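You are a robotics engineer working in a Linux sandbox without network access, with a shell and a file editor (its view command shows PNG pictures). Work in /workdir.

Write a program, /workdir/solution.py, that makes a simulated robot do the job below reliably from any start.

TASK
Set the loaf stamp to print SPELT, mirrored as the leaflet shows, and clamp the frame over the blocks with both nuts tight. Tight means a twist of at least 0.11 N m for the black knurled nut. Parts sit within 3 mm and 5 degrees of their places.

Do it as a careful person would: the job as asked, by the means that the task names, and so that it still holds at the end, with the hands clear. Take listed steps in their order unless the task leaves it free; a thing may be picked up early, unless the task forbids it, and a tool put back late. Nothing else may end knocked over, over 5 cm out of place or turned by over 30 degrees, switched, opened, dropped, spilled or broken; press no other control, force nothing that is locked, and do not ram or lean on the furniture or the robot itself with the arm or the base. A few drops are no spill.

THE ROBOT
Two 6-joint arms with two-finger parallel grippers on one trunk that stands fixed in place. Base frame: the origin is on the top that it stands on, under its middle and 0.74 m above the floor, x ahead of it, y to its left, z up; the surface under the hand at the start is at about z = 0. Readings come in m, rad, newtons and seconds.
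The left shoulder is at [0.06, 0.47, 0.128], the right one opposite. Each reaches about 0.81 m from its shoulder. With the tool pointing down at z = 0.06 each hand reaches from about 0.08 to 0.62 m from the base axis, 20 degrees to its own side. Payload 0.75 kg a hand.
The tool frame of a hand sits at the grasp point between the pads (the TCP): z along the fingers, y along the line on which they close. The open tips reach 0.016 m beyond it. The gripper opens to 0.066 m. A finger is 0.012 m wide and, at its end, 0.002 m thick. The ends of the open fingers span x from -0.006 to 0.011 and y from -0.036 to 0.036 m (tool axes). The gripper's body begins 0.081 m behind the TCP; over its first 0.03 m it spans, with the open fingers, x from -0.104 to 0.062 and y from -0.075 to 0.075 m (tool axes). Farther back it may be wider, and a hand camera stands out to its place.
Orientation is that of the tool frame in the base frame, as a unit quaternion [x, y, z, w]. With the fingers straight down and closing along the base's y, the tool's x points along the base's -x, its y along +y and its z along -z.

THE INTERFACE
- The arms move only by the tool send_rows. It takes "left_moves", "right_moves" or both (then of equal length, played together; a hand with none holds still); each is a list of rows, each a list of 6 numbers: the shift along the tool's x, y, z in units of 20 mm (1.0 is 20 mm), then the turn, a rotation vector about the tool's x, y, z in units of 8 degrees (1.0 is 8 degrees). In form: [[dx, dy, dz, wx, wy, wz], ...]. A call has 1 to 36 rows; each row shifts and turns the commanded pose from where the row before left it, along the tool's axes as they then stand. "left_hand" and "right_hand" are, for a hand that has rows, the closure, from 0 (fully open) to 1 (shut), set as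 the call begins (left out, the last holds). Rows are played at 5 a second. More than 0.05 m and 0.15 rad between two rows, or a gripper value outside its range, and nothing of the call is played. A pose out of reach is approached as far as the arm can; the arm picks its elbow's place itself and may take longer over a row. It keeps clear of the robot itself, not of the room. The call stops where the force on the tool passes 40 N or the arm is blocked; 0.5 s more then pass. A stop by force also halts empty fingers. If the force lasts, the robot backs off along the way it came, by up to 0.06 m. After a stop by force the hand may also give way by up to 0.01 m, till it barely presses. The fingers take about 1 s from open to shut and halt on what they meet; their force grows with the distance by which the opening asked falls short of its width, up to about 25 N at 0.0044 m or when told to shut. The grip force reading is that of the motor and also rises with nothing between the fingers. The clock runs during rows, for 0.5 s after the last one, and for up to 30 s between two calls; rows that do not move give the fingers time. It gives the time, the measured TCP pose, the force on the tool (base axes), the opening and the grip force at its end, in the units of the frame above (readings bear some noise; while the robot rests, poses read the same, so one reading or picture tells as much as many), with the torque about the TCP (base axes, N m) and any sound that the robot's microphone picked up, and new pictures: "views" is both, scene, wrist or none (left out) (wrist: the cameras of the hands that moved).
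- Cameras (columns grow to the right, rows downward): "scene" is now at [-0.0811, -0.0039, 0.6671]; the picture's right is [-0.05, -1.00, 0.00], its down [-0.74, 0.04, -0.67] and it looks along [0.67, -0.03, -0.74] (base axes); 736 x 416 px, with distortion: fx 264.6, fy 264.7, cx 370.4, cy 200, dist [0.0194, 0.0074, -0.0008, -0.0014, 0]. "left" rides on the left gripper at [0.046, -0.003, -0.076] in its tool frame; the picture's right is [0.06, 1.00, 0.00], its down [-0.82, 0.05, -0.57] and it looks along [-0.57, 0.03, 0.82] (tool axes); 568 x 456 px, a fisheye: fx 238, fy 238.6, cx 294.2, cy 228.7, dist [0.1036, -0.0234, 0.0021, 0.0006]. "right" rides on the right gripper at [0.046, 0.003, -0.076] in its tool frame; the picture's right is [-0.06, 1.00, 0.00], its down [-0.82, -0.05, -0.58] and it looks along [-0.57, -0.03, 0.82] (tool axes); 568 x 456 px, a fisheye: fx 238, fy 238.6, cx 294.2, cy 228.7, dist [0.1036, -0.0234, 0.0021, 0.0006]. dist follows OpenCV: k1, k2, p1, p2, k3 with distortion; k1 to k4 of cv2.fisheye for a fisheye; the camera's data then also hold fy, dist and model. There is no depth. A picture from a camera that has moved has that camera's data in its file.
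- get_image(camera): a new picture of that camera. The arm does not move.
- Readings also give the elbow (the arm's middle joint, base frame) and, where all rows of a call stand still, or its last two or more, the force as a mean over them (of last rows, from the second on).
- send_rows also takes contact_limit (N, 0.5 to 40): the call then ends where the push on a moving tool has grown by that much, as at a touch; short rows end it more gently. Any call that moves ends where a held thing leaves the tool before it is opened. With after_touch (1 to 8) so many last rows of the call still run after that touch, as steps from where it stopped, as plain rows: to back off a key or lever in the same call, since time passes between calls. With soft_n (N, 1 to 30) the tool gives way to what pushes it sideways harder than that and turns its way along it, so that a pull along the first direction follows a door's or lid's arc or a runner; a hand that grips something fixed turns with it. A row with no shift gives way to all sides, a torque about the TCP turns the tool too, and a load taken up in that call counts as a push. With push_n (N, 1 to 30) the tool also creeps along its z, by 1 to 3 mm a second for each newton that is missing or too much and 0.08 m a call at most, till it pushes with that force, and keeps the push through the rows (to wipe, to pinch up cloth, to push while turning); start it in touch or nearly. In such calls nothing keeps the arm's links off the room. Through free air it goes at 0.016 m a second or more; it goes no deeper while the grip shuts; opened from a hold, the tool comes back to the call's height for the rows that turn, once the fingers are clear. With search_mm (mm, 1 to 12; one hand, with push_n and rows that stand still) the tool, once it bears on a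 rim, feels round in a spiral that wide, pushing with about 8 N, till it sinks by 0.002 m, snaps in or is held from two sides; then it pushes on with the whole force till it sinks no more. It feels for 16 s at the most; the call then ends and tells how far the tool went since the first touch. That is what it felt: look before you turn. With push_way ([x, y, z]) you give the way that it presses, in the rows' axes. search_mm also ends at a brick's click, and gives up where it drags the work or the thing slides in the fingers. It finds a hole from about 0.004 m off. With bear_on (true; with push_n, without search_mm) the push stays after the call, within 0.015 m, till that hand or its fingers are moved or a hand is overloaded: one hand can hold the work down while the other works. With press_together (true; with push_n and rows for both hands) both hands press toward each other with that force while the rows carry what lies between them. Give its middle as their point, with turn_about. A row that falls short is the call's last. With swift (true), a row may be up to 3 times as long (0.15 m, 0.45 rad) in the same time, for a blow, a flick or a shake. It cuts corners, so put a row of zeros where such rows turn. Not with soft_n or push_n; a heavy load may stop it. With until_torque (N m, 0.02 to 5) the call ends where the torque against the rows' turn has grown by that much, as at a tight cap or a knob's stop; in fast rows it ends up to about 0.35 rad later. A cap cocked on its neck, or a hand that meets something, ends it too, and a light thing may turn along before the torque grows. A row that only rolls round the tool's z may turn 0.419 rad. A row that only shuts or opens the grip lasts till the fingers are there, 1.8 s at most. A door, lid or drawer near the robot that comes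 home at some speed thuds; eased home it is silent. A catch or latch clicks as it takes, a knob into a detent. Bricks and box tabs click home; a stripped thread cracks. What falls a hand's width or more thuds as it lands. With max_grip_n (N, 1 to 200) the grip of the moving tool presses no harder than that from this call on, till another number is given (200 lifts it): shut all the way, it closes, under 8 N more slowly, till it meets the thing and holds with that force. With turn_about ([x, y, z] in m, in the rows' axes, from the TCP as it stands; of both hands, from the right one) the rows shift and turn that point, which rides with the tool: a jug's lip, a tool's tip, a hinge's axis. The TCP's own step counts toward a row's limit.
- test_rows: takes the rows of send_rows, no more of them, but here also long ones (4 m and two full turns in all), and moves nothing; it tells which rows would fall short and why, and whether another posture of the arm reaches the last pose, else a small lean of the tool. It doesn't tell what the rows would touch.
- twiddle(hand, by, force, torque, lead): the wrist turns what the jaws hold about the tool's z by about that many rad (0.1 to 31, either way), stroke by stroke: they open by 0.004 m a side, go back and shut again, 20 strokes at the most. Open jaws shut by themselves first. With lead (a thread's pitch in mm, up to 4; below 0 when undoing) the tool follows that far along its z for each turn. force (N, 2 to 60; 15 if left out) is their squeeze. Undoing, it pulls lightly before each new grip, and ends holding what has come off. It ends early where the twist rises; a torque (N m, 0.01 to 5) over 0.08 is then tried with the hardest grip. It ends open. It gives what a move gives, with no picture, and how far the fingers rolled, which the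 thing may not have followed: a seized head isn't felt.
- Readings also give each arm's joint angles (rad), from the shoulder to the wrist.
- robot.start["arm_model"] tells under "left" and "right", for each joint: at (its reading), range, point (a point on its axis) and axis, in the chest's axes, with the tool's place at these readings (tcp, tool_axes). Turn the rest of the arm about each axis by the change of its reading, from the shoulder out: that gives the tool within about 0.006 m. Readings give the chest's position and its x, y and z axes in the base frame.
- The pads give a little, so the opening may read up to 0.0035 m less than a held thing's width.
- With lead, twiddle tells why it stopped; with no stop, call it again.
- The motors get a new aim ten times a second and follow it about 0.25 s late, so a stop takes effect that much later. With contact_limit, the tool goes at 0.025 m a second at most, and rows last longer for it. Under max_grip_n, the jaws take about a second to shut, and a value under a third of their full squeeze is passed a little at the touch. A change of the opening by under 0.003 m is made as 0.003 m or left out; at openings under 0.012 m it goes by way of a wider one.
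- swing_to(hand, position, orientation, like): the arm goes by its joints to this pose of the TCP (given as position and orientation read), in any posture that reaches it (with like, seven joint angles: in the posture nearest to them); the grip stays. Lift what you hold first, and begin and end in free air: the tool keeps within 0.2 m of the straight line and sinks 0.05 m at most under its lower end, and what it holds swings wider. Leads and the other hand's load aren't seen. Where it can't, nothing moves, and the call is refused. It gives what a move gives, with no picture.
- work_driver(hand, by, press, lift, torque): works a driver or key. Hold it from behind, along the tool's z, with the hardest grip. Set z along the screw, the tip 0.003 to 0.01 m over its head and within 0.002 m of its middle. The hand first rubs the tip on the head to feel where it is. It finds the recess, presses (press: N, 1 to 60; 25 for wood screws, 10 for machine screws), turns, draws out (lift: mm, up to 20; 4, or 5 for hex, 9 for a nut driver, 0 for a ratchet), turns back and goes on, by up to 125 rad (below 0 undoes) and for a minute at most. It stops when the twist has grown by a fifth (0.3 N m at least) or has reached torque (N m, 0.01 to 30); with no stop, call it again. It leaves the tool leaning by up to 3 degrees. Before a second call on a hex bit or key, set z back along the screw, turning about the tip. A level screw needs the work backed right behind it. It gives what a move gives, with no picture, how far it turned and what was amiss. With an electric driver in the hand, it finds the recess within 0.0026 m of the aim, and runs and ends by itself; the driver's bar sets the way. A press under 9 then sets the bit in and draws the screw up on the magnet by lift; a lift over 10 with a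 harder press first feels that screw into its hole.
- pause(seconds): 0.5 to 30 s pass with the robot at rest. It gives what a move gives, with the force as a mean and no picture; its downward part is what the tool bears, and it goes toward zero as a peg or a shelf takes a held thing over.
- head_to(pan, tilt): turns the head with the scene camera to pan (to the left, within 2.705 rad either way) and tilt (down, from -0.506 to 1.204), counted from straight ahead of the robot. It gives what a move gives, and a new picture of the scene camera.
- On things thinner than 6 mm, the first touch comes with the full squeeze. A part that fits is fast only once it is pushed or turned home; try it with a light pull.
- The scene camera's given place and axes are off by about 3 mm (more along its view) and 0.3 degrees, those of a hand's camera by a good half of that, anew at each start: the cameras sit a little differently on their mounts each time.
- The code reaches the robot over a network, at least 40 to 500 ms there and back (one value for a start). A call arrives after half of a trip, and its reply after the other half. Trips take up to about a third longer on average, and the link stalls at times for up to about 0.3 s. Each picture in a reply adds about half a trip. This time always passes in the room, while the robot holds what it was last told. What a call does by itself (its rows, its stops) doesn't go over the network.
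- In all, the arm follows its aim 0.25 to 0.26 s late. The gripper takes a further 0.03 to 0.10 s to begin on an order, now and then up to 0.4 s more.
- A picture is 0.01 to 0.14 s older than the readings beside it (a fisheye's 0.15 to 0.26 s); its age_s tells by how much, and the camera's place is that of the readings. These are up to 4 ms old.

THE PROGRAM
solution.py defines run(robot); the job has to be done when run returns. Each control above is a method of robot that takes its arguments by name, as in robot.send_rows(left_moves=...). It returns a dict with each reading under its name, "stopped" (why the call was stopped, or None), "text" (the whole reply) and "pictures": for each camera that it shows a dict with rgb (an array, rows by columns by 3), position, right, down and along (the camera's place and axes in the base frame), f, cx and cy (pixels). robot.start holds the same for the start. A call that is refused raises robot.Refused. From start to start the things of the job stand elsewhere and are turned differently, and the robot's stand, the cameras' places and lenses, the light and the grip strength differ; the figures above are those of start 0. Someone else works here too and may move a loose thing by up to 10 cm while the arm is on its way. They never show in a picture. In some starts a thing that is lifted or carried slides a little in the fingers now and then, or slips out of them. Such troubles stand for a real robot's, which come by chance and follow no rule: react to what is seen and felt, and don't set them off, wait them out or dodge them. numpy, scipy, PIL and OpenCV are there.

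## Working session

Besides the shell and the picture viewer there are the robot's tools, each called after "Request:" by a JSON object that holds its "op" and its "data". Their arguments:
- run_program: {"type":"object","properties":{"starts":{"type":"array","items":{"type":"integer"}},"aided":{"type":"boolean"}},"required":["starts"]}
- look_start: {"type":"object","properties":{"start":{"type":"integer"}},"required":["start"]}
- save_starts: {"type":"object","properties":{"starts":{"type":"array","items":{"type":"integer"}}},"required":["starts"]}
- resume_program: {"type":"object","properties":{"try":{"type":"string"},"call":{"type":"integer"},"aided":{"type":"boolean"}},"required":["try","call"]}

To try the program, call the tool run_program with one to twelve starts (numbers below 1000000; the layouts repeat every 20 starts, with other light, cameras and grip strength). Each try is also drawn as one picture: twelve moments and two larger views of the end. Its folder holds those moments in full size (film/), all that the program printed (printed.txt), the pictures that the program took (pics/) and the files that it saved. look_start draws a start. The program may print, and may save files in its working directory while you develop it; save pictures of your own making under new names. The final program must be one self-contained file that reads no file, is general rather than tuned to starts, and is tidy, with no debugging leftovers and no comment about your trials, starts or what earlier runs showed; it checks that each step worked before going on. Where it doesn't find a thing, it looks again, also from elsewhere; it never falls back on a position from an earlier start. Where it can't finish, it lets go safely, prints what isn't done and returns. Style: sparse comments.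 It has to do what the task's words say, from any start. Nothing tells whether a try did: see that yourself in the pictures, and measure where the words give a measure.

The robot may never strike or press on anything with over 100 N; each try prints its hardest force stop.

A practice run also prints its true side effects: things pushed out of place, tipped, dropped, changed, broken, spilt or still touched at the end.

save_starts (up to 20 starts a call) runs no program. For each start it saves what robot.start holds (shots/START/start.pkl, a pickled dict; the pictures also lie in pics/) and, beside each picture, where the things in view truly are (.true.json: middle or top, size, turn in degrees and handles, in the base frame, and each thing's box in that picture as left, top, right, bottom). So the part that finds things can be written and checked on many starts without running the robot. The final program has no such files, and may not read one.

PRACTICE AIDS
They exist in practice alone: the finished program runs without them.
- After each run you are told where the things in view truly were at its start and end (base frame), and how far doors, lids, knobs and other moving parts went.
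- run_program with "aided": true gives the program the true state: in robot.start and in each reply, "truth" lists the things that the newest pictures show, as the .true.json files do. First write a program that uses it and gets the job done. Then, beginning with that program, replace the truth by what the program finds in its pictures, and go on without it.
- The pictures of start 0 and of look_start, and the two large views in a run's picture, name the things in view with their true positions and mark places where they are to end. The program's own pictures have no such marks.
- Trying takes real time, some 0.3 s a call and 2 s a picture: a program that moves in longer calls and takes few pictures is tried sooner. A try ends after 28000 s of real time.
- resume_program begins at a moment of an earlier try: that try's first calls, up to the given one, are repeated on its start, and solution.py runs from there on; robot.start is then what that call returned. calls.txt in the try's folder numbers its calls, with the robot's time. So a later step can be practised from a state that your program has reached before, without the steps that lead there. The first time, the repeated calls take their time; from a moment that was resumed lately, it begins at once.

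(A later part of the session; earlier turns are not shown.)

View /tmp/end.png

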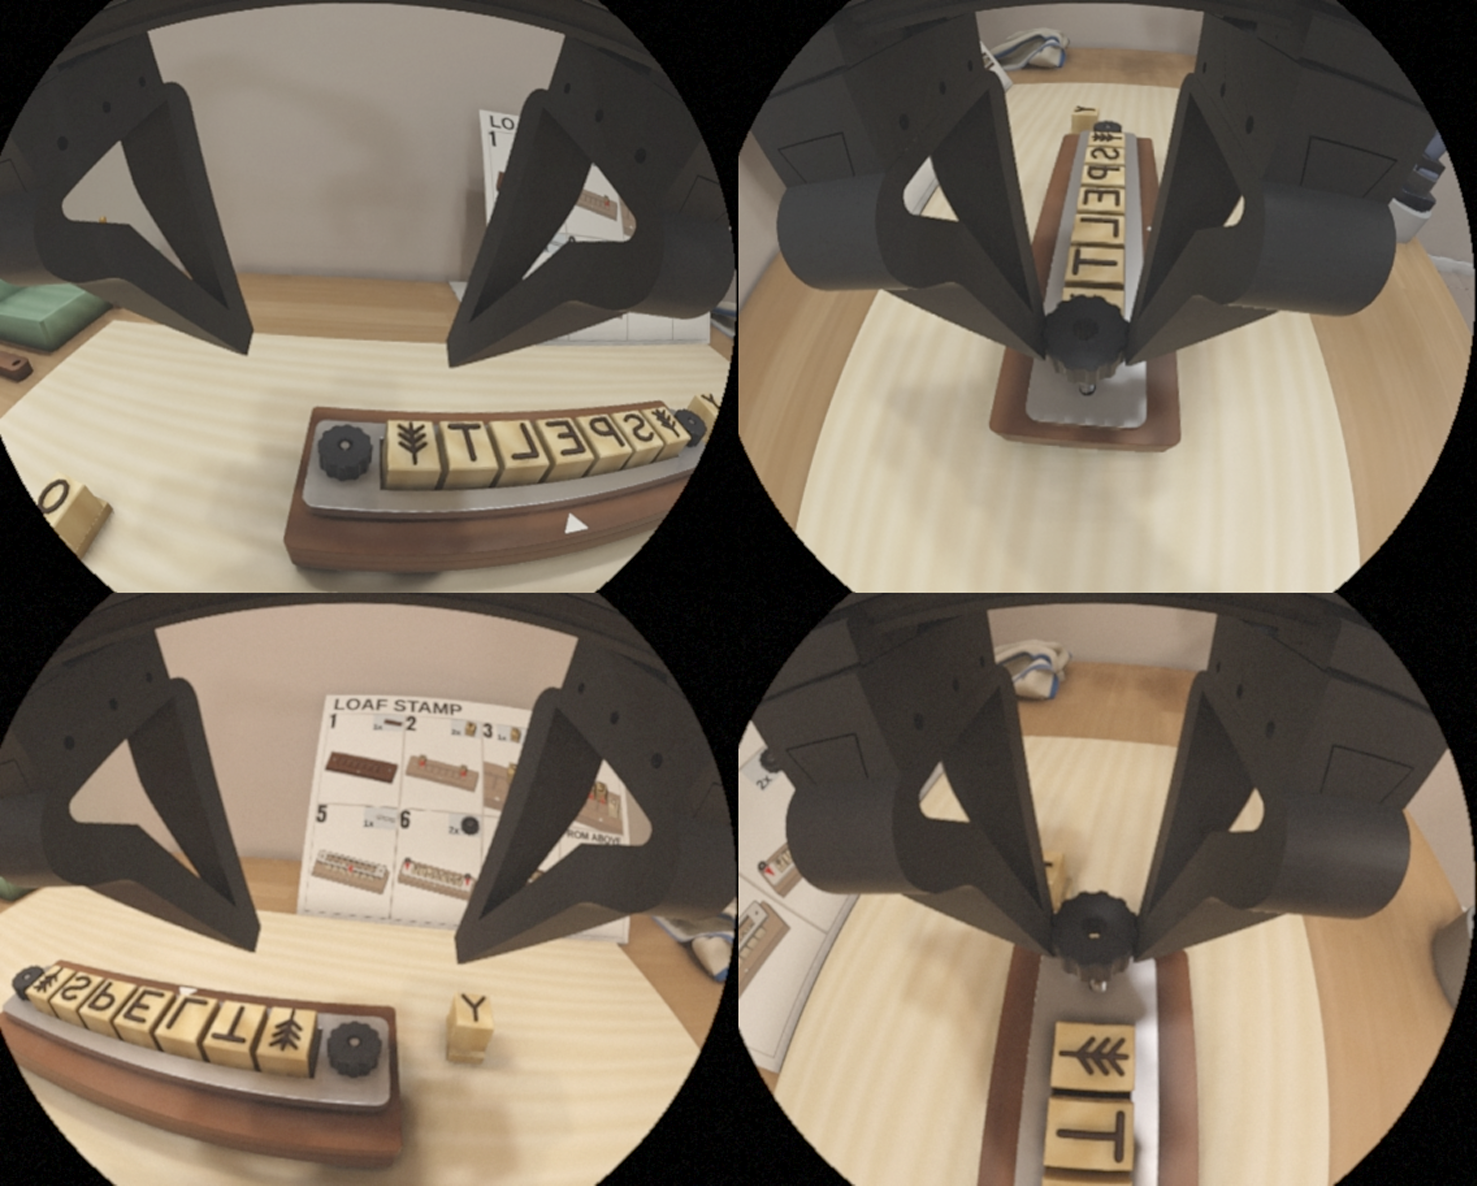

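Request:
{"op": "run_program", "data": {"starts": [165,166,167,168,169,170,171,172]}}

```text
start 165: the program ran to its end; ended at 1122 s after 370 calls; force stops 0; side effects: none; picture: runs/055_start165/film.png
truly, at the start (base frame, m): walnut stamp stock middle [0.365, 0.17, 0.038], turned -90.0 degrees; letter-p block middle [0.31, 0.37, 0.031], turned -90.0 degrees; wheat-ear block middle [0.528, 0.308, 0.031], turned -90.0 degrees; letter-t block middle [0.429, 0.442, 0.03], turned 162.0 degrees; letter-l block middle [0.31, -0.03, 0.03], turned -88.0 degrees; wheat-ear block middle [0.324, -0.084, 0.031], turned -8.0 degrees; letter-s block middle [0.354, -0.186, 0.031], turned -105.0 degrees; letter-e block middle [0.431, 0.382, 0.03], turned -146.0 degrees; keeper frame middle [0.485, 0.14, 0.016], turned -90.0 degrees; black knurled nut middle [0.469, -0.202, 0.019], turned -16.0 degrees; black knurled nut middle [0.5, -0.108, 0.019], turned -90.0 degrees; loaf stamp board middle [0.37, 0.17, 0.006], turned -90.0 degrees; letter-y block middle [0.39, -0.03, 0.031], turned -94.0 degrees; letter-o block middle [0.31, 0.435, 0.031], turned -93.0 degrees; loaf stamp leaflet middle [0.649, -0.045, 0.133], turned -90.0 degrees
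truly, at the end (base frame, m): walnut stamp stock middle [0.366, 0.172, 0.038], turned -90.0 degrees; letter-p block middle [0.366, 0.144, 0.053], turned -90.0 degrees; wheat-ear block middle [0.367, 0.255, 0.053], turned -90.0 degrees; letter-t block middle [0.366, 0.228, 0.052], turned -90.0 degrees; letter-l block middle [0.366, 0.199, 0.052], turned -90.0 degrees; wheat-ear block middle [0.366, 0.088, 0.053], turned -90.0 degrees; letter-s block middle [0.366, 0.116, 0.053], turned -90.0 degrees; letter-e block middle [0.366, 0.172, 0.052], turned -90.0 degrees; keeper frame middle [0.366, 0.173, 0.048], turned -90.0 degrees; black knurled nut middle [0.367, 0.288, 0.058], turned -34.0 degrees; black knurled nut middle [0.366, 0.056, 0.058], turned -109.0 degrees; letter-o block middle [0.31, 0.435, 0.031], turned -93.0 degrees; loaf stamp board middle [0.37, 0.17, 0.006], turned -90.0 degrees; napkin middle [0.548, -0.466, 0.026], its own corners [[0.475, -0.394, 0.001], [0.531, -0.517, 0.001], [0.5, -0.558, 0.01], [0.69, -0.4, 0.003]], 23% lying open; letter-y block middle [0.39, -0.03, 0.031], turned -94.0 degrees
The stamp is set and clamped.

start 166: the program ran to its end; ended at 1087 s after 364 calls; force stops 0; side effects: none; picture: runs/055_start166/film.png
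truly, at the start (base frame, m): walnut stamp stock middle [0.365, 0.07, 0.038], turned -90.0 degrees; letter-p block middle [0.31, 0.27, 0.031], turned -90.0 degrees; wheat-ear block middle [0.474, 0.215, 0.031], turned 45.0 degrees; letter-t block middle [0.523, 0.341, 0.03], turned -166.0 degrees; letter-l block middle [0.31, -0.13, 0.03], turned -88.0 degrees; wheat-ear block middle [0.323, -0.261, 0.031], turned -143.0 degrees; letter-s block middle [0.368, -0.204, 0.031], turned -132.0 degrees; letter-e block middle [0.527, 0.219, 0.03], turned 177.0 degrees; keeper frame middle [0.485, 0.04, 0.016], turned -90.0 degrees; black knurled nut middle [0.411, -0.299, 0.019], turned -116.0 degrees; black knurled nut middle [0.508, -0.173, 0.019], turned 171.0 degrees; loaf stamp board middle [0.37, 0.07, 0.006], turned -90.0 degrees; letter-y block middle [0.39, -0.13, 0.031], turned -94.0 degrees; letter-o block middle [0.31, 0.335, 0.031], turned -93.0 degrees; loaf stamp leaflet middle [0.645, -0.17, 0.133], turned -90.0 degrees
truly, at the end (base frame, m): walnut stamp stock middle [0.364, 0.07, 0.038], turned -90.0 degrees; letter-p block middle [0.364, 0.042, 0.053], turned -90.0 degrees; wheat-ear block middle [0.363, 0.154, 0.053], turned -90.0 degrees; letter-t block middle [0.364, 0.126, 0.052], turned -90.0 degrees; letter-l block middle [0.364, 0.098, 0.052], turned -90.0 degrees; wheat-ear block middle [0.365, -0.014, 0.053], turned -90.0 degrees; letter-s block middle [0.364, 0.014, 0.053], turned -90.0 degrees; letter-e block middle [0.364, 0.07, 0.052], turned -90.0 degrees; keeper frame middle [0.364, 0.07, 0.048], turned -90.0 degrees; black knurled nut middle [0.364, 0.186, 0.058], turned -161.0 degrees; black knurled nut middle [0.364, -0.046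, 0.058], turned 145.0 degrees; letter-o block middle [0.31, 0.335, 0.031], turned -93.0 degrees; letter-y block middle [0.39, -0.13, 0.031], turned -94.0 degrees; loaf stamp board middle [0.37, 0.07, 0.006], turned -90.0 degrees; napkin middle [0.548, -0.566, 0.026], its own corners [[0.475, -0.494, 0.001], [0.531, -0.617, 0.001], [0.5, -0.658, 0.01], [0.69, -0.5, 0.003]], 23% lying open; dark trug handle middle [0.425, 0.69, 0.008], turned -90.0 degrees
The stamp is set and clamped.

start 167: the program ran to its end; ended at 1070 s after 350 calls; force stops 0; side effects: none; picture: runs/055_start167/film.png
truly, at the start (base frame, m): walnut stamp stock middle [0.365, 0.07, 0.038], turned -90.0 degrees; letter-p block middle [0.31, 0.27, 0.031], turned -90.0 degrees; wheat-ear block middle [0.435, 0.246, 0.031], turned -168.0 degrees; letter-t block middle [0.509, 0.287, 0.03], turned 122.0 degrees; letter-l block middle [0.31, -0.13, 0.03], turned -88.0 degrees; wheat-ear block middle [0.329, -0.198, 0.031], turned -169.0 degrees; letter-s block middle [0.443, -0.189, 0.031], turned -27.0 degrees; letter-e block middle [0.483, 0.381, 0.03], turned -140.0 degrees; keeper frame middle [0.485, 0.04, 0.016], turned -90.0 degrees; black knurled nut middle [0.385, -0.277, 0.019], turned 148.0 degrees; black knurled nut middle [0.44, -0.292, 0.019], turned 97.0 degrees; loaf stamp board middle [0.37, 0.07, 0.006], turned -90.0 degrees; letter-y block middle [0.39, -0.13, 0.031], turned -94.0 degrees; letter-o block middle [0.31, 0.335, 0.031], turned -93.0 degrees; loaf stamp leaflet middle [0.648, -0.171, 0.133], turned -90.0 degrees
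truly, at the end (base frame, m): walnut stamp stock middle [0.366, 0.071, 0.038], turned -90.0 degrees; letter-p block middle [0.365, 0.043, 0.053], turned -90.0 degrees; wheat-ear block middle [0.366, 0.155, 0.053], turned -90.0 degrees; letter-t block middle [0.366, 0.127, 0.052], turned -90.0 degrees; letter-l block middle [0.366, 0.099, 0.052], turned -90.0 degrees; wheat-ear block middle [0.365, -0.013, 0.053], turned -90.0 degrees; letter-s block middle [0.365, 0.015, 0.053], turned -90.0 degrees; letter-e block middle [0.366, 0.071, 0.052], turned -90.0 degrees; keeper frame middle [0.366, 0.071, 0.048], turned -90.0 degrees; black knurled nut middle [0.366, -0.045, 0.058], turned 130.0 degrees; black knurled nut middle [0.366, 0.187, 0.058], turned 77.0 degrees; letter-o block middle [0.31, 0.335, 0.031], turned -93.0 degrees; letter-y block middle [0.39, -0.13, 0.031], turned -94.0 degrees; loaf stamp board middle [0.37, 0.07, 0.006], turned -90.0 degrees; napkin middle [0.548, -0.566, 0.026], its own corners [[0.475, -0.494, 0.001], [0.531, -0.617, 0.001], [0.5, -0.658, 0.01], [0.69, -0.5, 0.003]], 23% lying open; dark trug handle middle [0.425, 0.69, 0.008], turned -90.0 degrees
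The stamp is set and clamped.

start 168: the program ran to its end; ended at 1078 s after 378 calls; force stops 0; side effects: none; picture: runs/055_start168/film.png
truly, at the start (base frame, m): walnut stamp stock middle [0.365, 0.12, 0.038], turned -90.0 degrees; letter-p block middle [0.322, 0.296, 0.031], turned 78.0 degrees; wheat-ear block middle [0.511, 0.344, 0.031], turned -21.0 degrees; letter-t block middle [0.448, 0.303, 0.03], turned 118.0 degrees; letter-l block middle [0.31, -0.08, 0.03], turned -88.0 degrees; wheat-ear block middle [0.322, -0.234, 0.031], turned 132.0 degrees; letter-s block middle [0.492, -0.194, 0.031], turned 45.0 degrees; letter-e block middle [0.382, 0.442, 0.03], turned -114.0 degrees; keeper frame middle [0.478, 0.129, 0.016], turned 84.0 degrees; black knurled nut middle [0.497, -0.089, 0.019], turned -176.0 degrees; black knurled nut middle [0.402, -0.226, 0.019], turned 73.0 degrees; loaf stamp board middle [0.37, 0.12, 0.006], turned -90.0 degrees; letter-y block middle [0.39, -0.08, 0.031], turned -94.0 degrees; letter-o block middle [0.31, 0.385, 0.031], turned -93.0 degrees; loaf stamp leaflet middle [0.646, -0.107, 0.133], turned -90.0 degrees
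truly, at the end (base frame, m): walnut stamp stock middle [0.368, 0.12, 0.038], turned -90.0 degrees; letter-p block middle [0.368, 0.092, 0.053], turned -90.0 degrees; wheat-ear block middle [0.369, 0.203, 0.053], turned -90.0 degrees; letter-t block middle [0.369, 0.175, 0.052], turned -90.0 degrees; letter-l block middle [0.369, 0.148, 0.052], turned -90.0 degrees; wheat-ear block middle [0.367, 0.036, 0.053], turned -90.0 degrees; letter-s block middle [0.368, 0.064, 0.053], turned 90.0 degrees; letter-e block middle [0.368, 0.12, 0.052], turned -90.0 degrees; keeper frame middle [0.368, 0.119, 0.048], turned 89.0 degrees; black knurled nut middle [0.367, 0.004, 0.058], turned 169.0 degrees; black knurled nut middle [0.369, 0.236, 0.058], turned 55.0 degrees; letter-o block middle [0.31, 0.385, 0.031], turned -93.0 degrees; loaf stamp board middle [0.37, 0.12, 0.006], turned -90.0 degrees; napkin middle [0.548, -0.516, 0.026], its own corners [[0.475, -0.444, 0.001], [0.531, -0.567, 0.001], [0.5, -0.608, 0.01], [0.69, -0.45, 0.003]], 23% lying open; letter-y block middle [0.39, -0.08, 0.031], turned -94.0 degrees; dark trug handle middle [0.425, 0.74, 0.008], turned -90.0 degrees
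the block is not where it was
The stamp is set and clamped.

start 169: the program ran to its end; ended at 1032 s after 350 calls; force stops 0; side effects: none; picture: runs/055_start169/film.png
truly, at the start (base frame, m): walnut stamp stock middle [0.365, 0.07, 0.038], turned -90.0 degrees; letter-p block middle [0.31, 0.27, 0.031], turned -90.0 degrees; wheat-ear block middle [0.434, 0.254, 0.031], turned 155.0 degrees; letter-t block middle [0.524, 0.261, 0.03], turned 21.0 degrees; letter-l block middle [0.31, -0.13, 0.03], turned -88.0 degrees; wheat-ear block middle [0.313, -0.286, 0.031], turned -164.0 degrees; letter-s block middle [0.359, -0.262, 0.031], turned -168.0 degrees; letter-e block middle [0.38, 0.393, 0.03], turned -17.0 degrees; keeper frame middle [0.485, 0.04, 0.016], turned -90.0 degrees; black knurled nut middle [0.403, -0.184, 0.019], turned -56.0 degrees; black knurled nut middle [0.514, -0.229, 0.019], turned 148.0 degrees; letter-y block middle [0.39, -0.13, 0.031], turned -94.0 degrees; loaf stamp board middle [0.37, 0.07, 0.006], turned -90.0 degrees; letter-o block middle [0.31, 0.335, 0.031], turned -93.0 degrees; loaf stamp leaflet middle [0.645, -0.17, 0.133], turned -90.0 degrees
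truly, at the end (base frame, m): walnut stamp stock middle [0.364, 0.069, 0.038], turned -90.0 degrees; letter-p block middle [0.364, 0.041, 0.053], turned -90.0 degrees; wheat-ear block middle [0.364, 0.152, 0.053], turned -90.0 degrees; letter-t block middle [0.364, 0.124, 0.052], turned -90.0 degrees; letter-l block middle [0.364, 0.096, 0.052], turned -90.0 degrees; wheat-ear block middle [0.364, -0.015, 0.053], turned -90.0 degrees; letter-s block middle [0.364, 0.013, 0.053], turned -90.0 degrees; letter-e block middle [0.364, 0.068, 0.052], turned -90.0 degrees; keeper frame middle [0.364, 0.069, 0.048], turned -90.0 degrees; black knurled nut middle [0.364, -0.047, 0.058], turned -74.0 degrees; black knurled nut middle [0.364, 0.185, 0.058], turned 19.0 degrees; letter-o block middle [0.31, 0.335, 0.031], turned -93.0 degrees; letter-y block middle [0.39, -0.13, 0.031], turned -94.0 degrees; loaf stamp board middle [0.37, 0.07, 0.006], turned -90.0 degrees; napkin middle [0.548, -0.566, 0.026], its own corners [[0.475, -0.494, 0.001], [0.531, -0.618, 0.001], [0.5, -0.659, 0.01], [0.69, -0.5, 0.003]], 23% lying open; dark trug handle middle [0.425, 0.69, 0.008], turned -90.0 degrees
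The stamp is set and clamped.

start 170: the program ran to its end; ended at 1093 s after 365 calls; force stops 0; side effects: none; picture: runs/055_start170/film.png
truly, at the start (base frame, m): walnut stamp stock middle [0.366, 0.061, 0.038], turned -90.0 degrees; letter-p block middle [0.31, 0.27, 0.031], turned -90.0 degrees; wheat-ear block middle [0.536, 0.296, 0.031], turned -95.0 degrees; letter-t block middle [0.447, 0.338, 0.03], turned 173.0 degrees; letter-l block middle [0.31, -0.13, 0.03], turned -88.0 degrees; wheat-ear block middle [0.31, -0.195, 0.031], turned 88.0 degrees; letter-s block middle [0.474, -0.23, 0.031], turned -175.0 degrees; letter-e block middle [0.498, 0.204, 0.03], turned 73.0 degrees; keeper frame middle [0.485, 0.04, 0.016], turned -90.0 degrees; black knurled nut middle [0.493, -0.294, 0.019], turned 129.0 degrees; black knurled nut middle [0.423, -0.239, 0.019], turned -67.0 degrees; letter-y block middle [0.39, -0.13, 0.031], turned -94.0 degrees; loaf stamp board middle [0.37, 0.07, 0.006], turned -90.0 degrees; letter-o block middle [0.31, 0.335, 0.031], turned -93.0 degrees; loaf stamp leaflet middle [0.645, -0.17, 0.133], turned -90.0 degrees
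truly, at the end (base frame, m): walnut stamp stock middle [0.367, 0.062, 0.038], turned -91.0 degrees; letter-p block middle [0.367, 0.033, 0.053], turned -91.0 degrees; wheat-ear block middle [0.368, 0.145, 0.053], turned -91.0 degrees; letter-t block middle [0.368, 0.118, 0.052], turned -91.0 degrees; letter-l block middle [0.368, 0.089, 0.052], turned -91.0 degrees; wheat-ear block middle [0.366, -0.022, 0.053], turned -91.0 degrees; letter-s block middle [0.367, 0.006, 0.053], turned -91.0 degrees; letter-e block middle [0.367, 0.061, 0.052], turned -91.0 degrees; keeper frame middle [0.368, 0.062, 0.048], turned -91.0 degrees; black knurled nut middle [0.368, 0.178, 0.058], turned -162.0 degrees; black knurled nut middle [0.366, -0.054, 0.058], turned -88.0 degrees; letter-o block middle [0.31, 0.335, 0.031], turned -93.0 degrees; letter-y block middle [0.39, -0.13, 0.031], turned -94.0 degrees; loaf stamp board middle [0.37, 0.07, 0.006], turned -90.0 degrees; napkin middle [0.548, -0.566, 0.026], its own corners [[0.475, -0.494, 0.001], [0.531, -0.618, 0.001], [0.5, -0.659, 0.01], [0.69, -0.5, 0.003]], 23% lying open; dark trug handle middle [0.425, 0.69, 0.008], turned -90.0 degrees
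The stamp is set and clamped.

start 171: the program ran to its end; ended at 1295 s after 382 calls; force stops 0; side effects: none; picture: runs/055_start171/film.png
truly, at the start (base frame, m): walnut stamp stock middle [0.365, 0.07, 0.038], turned -90.0 degrees; letter-p block middle [0.31, 0.27, 0.031], turned -90.0 degrees; wheat-ear block middle [0.379, 0.397, 0.031], turned 178.0 degrees; letter-t block middle [0.58, 0.231, 0.017], turned -98.0 degrees; letter-l block middle [0.327, -0.284, 0.03], turned 39.0 degrees; wheat-ear block middle [0.325, -0.113, 0.031], turned 39.0 degrees; letter-s block middle [0.362, -0.168, 0.031], turned 90.0 degrees; letter-e block middle [0.464, 0.388, 0.03], turned -46.0 degrees; keeper frame middle [0.485, 0.04, 0.016], turned -90.0 degrees; black knurled nut middle [0.47, -0.271, 0.019], turned 93.0 degrees; black knurled nut middle [0.441, -0.196, 0.019], turned -11.0 degrees; loaf stamp board middle [0.37, 0.07, 0.006], turned -90.0 degrees; letter-y block middle [0.39, -0.13, 0.031], turned -94.0 degrees; letter-o block middle [0.31, 0.335, 0.031], turned -93.0 degrees; loaf stamp leaflet middle [0.645, -0.17, 0.133], turned -90.0 degrees
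truly, at the end (base frame, m): walnut stamp stock middle [0.365, 0.071, 0.038], turned -90.0 degrees; letter-p block middle [0.365, 0.042, 0.053], turned -90.0 degrees; wheat-ear block middle [0.366, 0.154, 0.053], turned -90.0 degrees; letter-t block middle [0.366, 0.126, 0.052], turned -90.0 degrees; letter-l block middle [0.365, 0.098, 0.052], turned -90.0 degrees; wheat-ear block middle [0.364, -0.013, 0.053], turned -90.0 degrees; letter-s block middle [0.365, 0.015, 0.053], turned 89.0 degrees; letter-e block middle [0.365, 0.07, 0.052], turned -90.0 degrees; keeper frame middle [0.366, 0.07, 0.048], turned -90.0 degrees; black knurled nut middle [0.366, 0.187, 0.058], turned 77.0 degrees; black knurled nut middle [0.364, -0.045, 0.058], turned -30.0 degrees; letter-o block middle [0.31, 0.335, 0.031], turned -93.0 degrees; letter-y block middle [0.39, -0.13, 0.031], turned -94.0 degrees; loaf stamp board middle [0.37, 0.07, 0.006], turned -90.0 degrees; napkin middle [0.548, -0.566, 0.026], its own corners [[0.475, -0.494, 0.001], [0.531, -0.617, 0.001], [0.5, -0.658, 0.01], [0.69, -0.5, 0.003]], 23% lying open; dark trug handle middle [0.425, 0.69, 0.008], turned -90.0 degrees
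The stamp is set and clamped.

start 172: the program ran to its end; ended at 1174 s after 404 calls; force stops 0; side effects: none; picture: runs/055_start172/film.png
truly, at the start (base frame, m): walnut stamp stock middle [0.379, 0.1, 0.038], turned 92.0 degrees; letter-p block middle [0.31, 0.27, 0.031], turned -90.0 degrees; wheat-ear block middle [0.464, 0.389, 0.031], turned 38.0 degrees; letter-t block middle [0.511, 0.22, 0.03], turned -1.0 degrees; letter-l block middle [0.306, -0.094, 0.03], turned 0.0 degrees; wheat-ear block middle [0.329, -0.274, 0.031], turned -127.0 degrees; letter-s block middle [0.5, -0.139, 0.031], turned 114.0 degrees; letter-e block middle [0.347, 0.419, 0.03], turned -157.0 degrees; keeper frame middle [0.485, 0.04, 0.016], turned -90.0 degrees; black knurled nut middle [0.436, -0.28, 0.019], turned -91.0 degrees; black knurled nut middle [0.496, -0.263, 0.019], turned -72.0 degrees; letter-y block middle [0.39, -0.13, 0.031], turned -94.0 degrees; loaf stamp board middle [0.37, 0.07, 0.006], turned -90.0 degrees; letter-o block middle [0.31, 0.335, 0.031], turned -93.0 degrees; loaf stamp leaflet middle [0.645, -0.17, 0.133], turned -90.0 degrees
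truly, at the end (base frame, m): walnut stamp stock middle [0.379, 0.099, 0.038], turned 92.0 degrees; letter-p block middle [0.379, 0.127, 0.053], turned 92.0 degrees; wheat-ear block middle [0.377, 0.183, 0.053], turned 92.0 degrees; letter-t block middle [0.381, 0.043, 0.052], turned 92.0 degrees; letter-l block middle [0.38, 0.071, 0.052], turned 92.0 degrees; wheat-ear block middle [0.382, 0.015, 0.053], turned 92.0 degrees; letter-s block middle [0.378, 0.155, 0.053], turned 92.0 degrees; letter-e block middle [0.38, 0.099, 0.052], turned 91.0 degrees; keeper frame middle [0.379, 0.1, 0.048], turned -88.0 degrees; black knurled nut middle [0.383, -0.017, 0.058], turned -105.0 degrees; black knurled nut middle [0.376, 0.215, 0.058], turned -93.0 degrees; letter-o block middle [0.31, 0.335, 0.031], turned -93.0 degrees; letter-y block middle [0.39, -0.13, 0.031], turned -94.0 degrees; loaf stamp board middle [0.37, 0.07, 0.006], turned -90.0 degrees; napkin middle [0.548, -0.566, 0.026], its own corners [[0.475, -0.494, 0.001], [0.531, -0.618, 0.001], [0.5, -0.659, 0.01], [0.69, -0.5, 0.003]], 23% lying open; dark trug handle middle [0.425, 0.69, 0.008], turned -90.0 degrees
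The stamp is set and clamped.
```

```bash
cd /workdir; cmp solution.py good_v5.py && cmp solution.py runs/055_start172/solution.py && echo same; grep -n "^import\|^from" solution.py; grep -n -i "dbg\|open(\|pickle\|truth\|imread\|np.load\|trial\|earlier run\|start [0-9]" solution.py; echo ---; grep -n "#" solution.py; head -12 solution.py; cat runs/05[45]_*/printed.txt | sort | uniq -c
```

```text
same
7:import collections
8:import copy
9:import functools
10:import itertools
12:import cv2
13:import numpy as np
14:from scipy.ndimage import gaussian_filter, map_coordinates
15:from scipy.optimize import least_squares
16:from scipy.spatial.transform import Rotation
---
31:# ---------------------------------------------------------------- geometry
112:# ---------------------------------------------------------------- the parts
113:# The stock's origin is the middle of its top, x along the row, y away from the triangle.
114:# The board's origin is on its top, that of every other part in the middle of its underside.
128:# Pockets in the leaflet's order, counted from the middle of the row.
131:# Raised strokes in mm, as seen from above with the triangle nearest.
157:# What rises across an edge: brightness, the look of metal, or any colour either way.
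334:# ---------------------------------------------------------------- seeing
336:# Outline of a finger as its camera sees it: tool axes in mm, y counted from the pad.
476:# ---------------------------------------------------------------- spotting things that stand upright
613:# ---------------------------------------------------------------- spotting parts that lie any way up
623:        yellow -= cv2.medianBlur(np.uint8(np.clip(yellow + 1.2, 0, 2) * 100), 121) / 100  # shadows are yellowish too
655:        if kind == 'frame':  # the leaflet and the walls are as grey as it is
777:# ---------------------------------------------------------------- the arms
784:SHOULDER_STEP = 0.045  # rad a row; any faster, the shoulder trails the elbow and the tool dips
802:        self.errors = np.zeros(15)  # joint readings, place of the shoulder, seat of the camera
1003:# ---------------------------------------------------------------- the job
1010:SNUG = 0.14  # N m at which the quick strokes end
1011:TIGHT = 0.21  # N m over the wrist's friction, with a margin for the coarse reading
1013:# Heights over a part's place: of the highest rim on which it may catch, at which it comes to rest,
1014:# and below which it counts as in.
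1017:# How a held part may lie otherwise than it was gripped, and the reaches of the fit that measures it.
1053:# How a part may lie on its way to standing upright: on an end or on a side.
1077:        self.asides = itertools.cycle((0, 10, -10, 20, -20))  # so that no second look is the same as the first
1079:    # ---- what stands where
1095:    # ---- getting about
1137:    # ---- finding things
1188:            starts = [rough.pose @ shift(k * PITCH) for k in (0, -1, 1)]  # one pocket looks like the next
1294:    # ---- taking and putting
1546:    # ---- the steps
1595:            if height < THREAD_START / 2:  # it spins on the frame without catching, so it is upside down
1653:    # ---- the whole
"""Sets the loaf stamp to print SPELT and clamps the frame over the blocks with both nuts.

The head camera finds the board and the stock. Each arm learns its errors from pictures of the stock and
looks for the parts with its hand's camera. A part is measured in the fingers together with the stock, lowered,
and looked at once more. Poses are 4 x 4 matrices in the base frame, lengths are in metres.
"""
import collections
import copy
import functools
import itertools

import cv2
     20 The stamp is set and clamped.
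      4 the block is not where it was
      1 the frame slipped from the fingers
      1 the left arm stopped: stopped in row 5 (left hand): the held thing left the tool; the commanded pose is now the measured one
```

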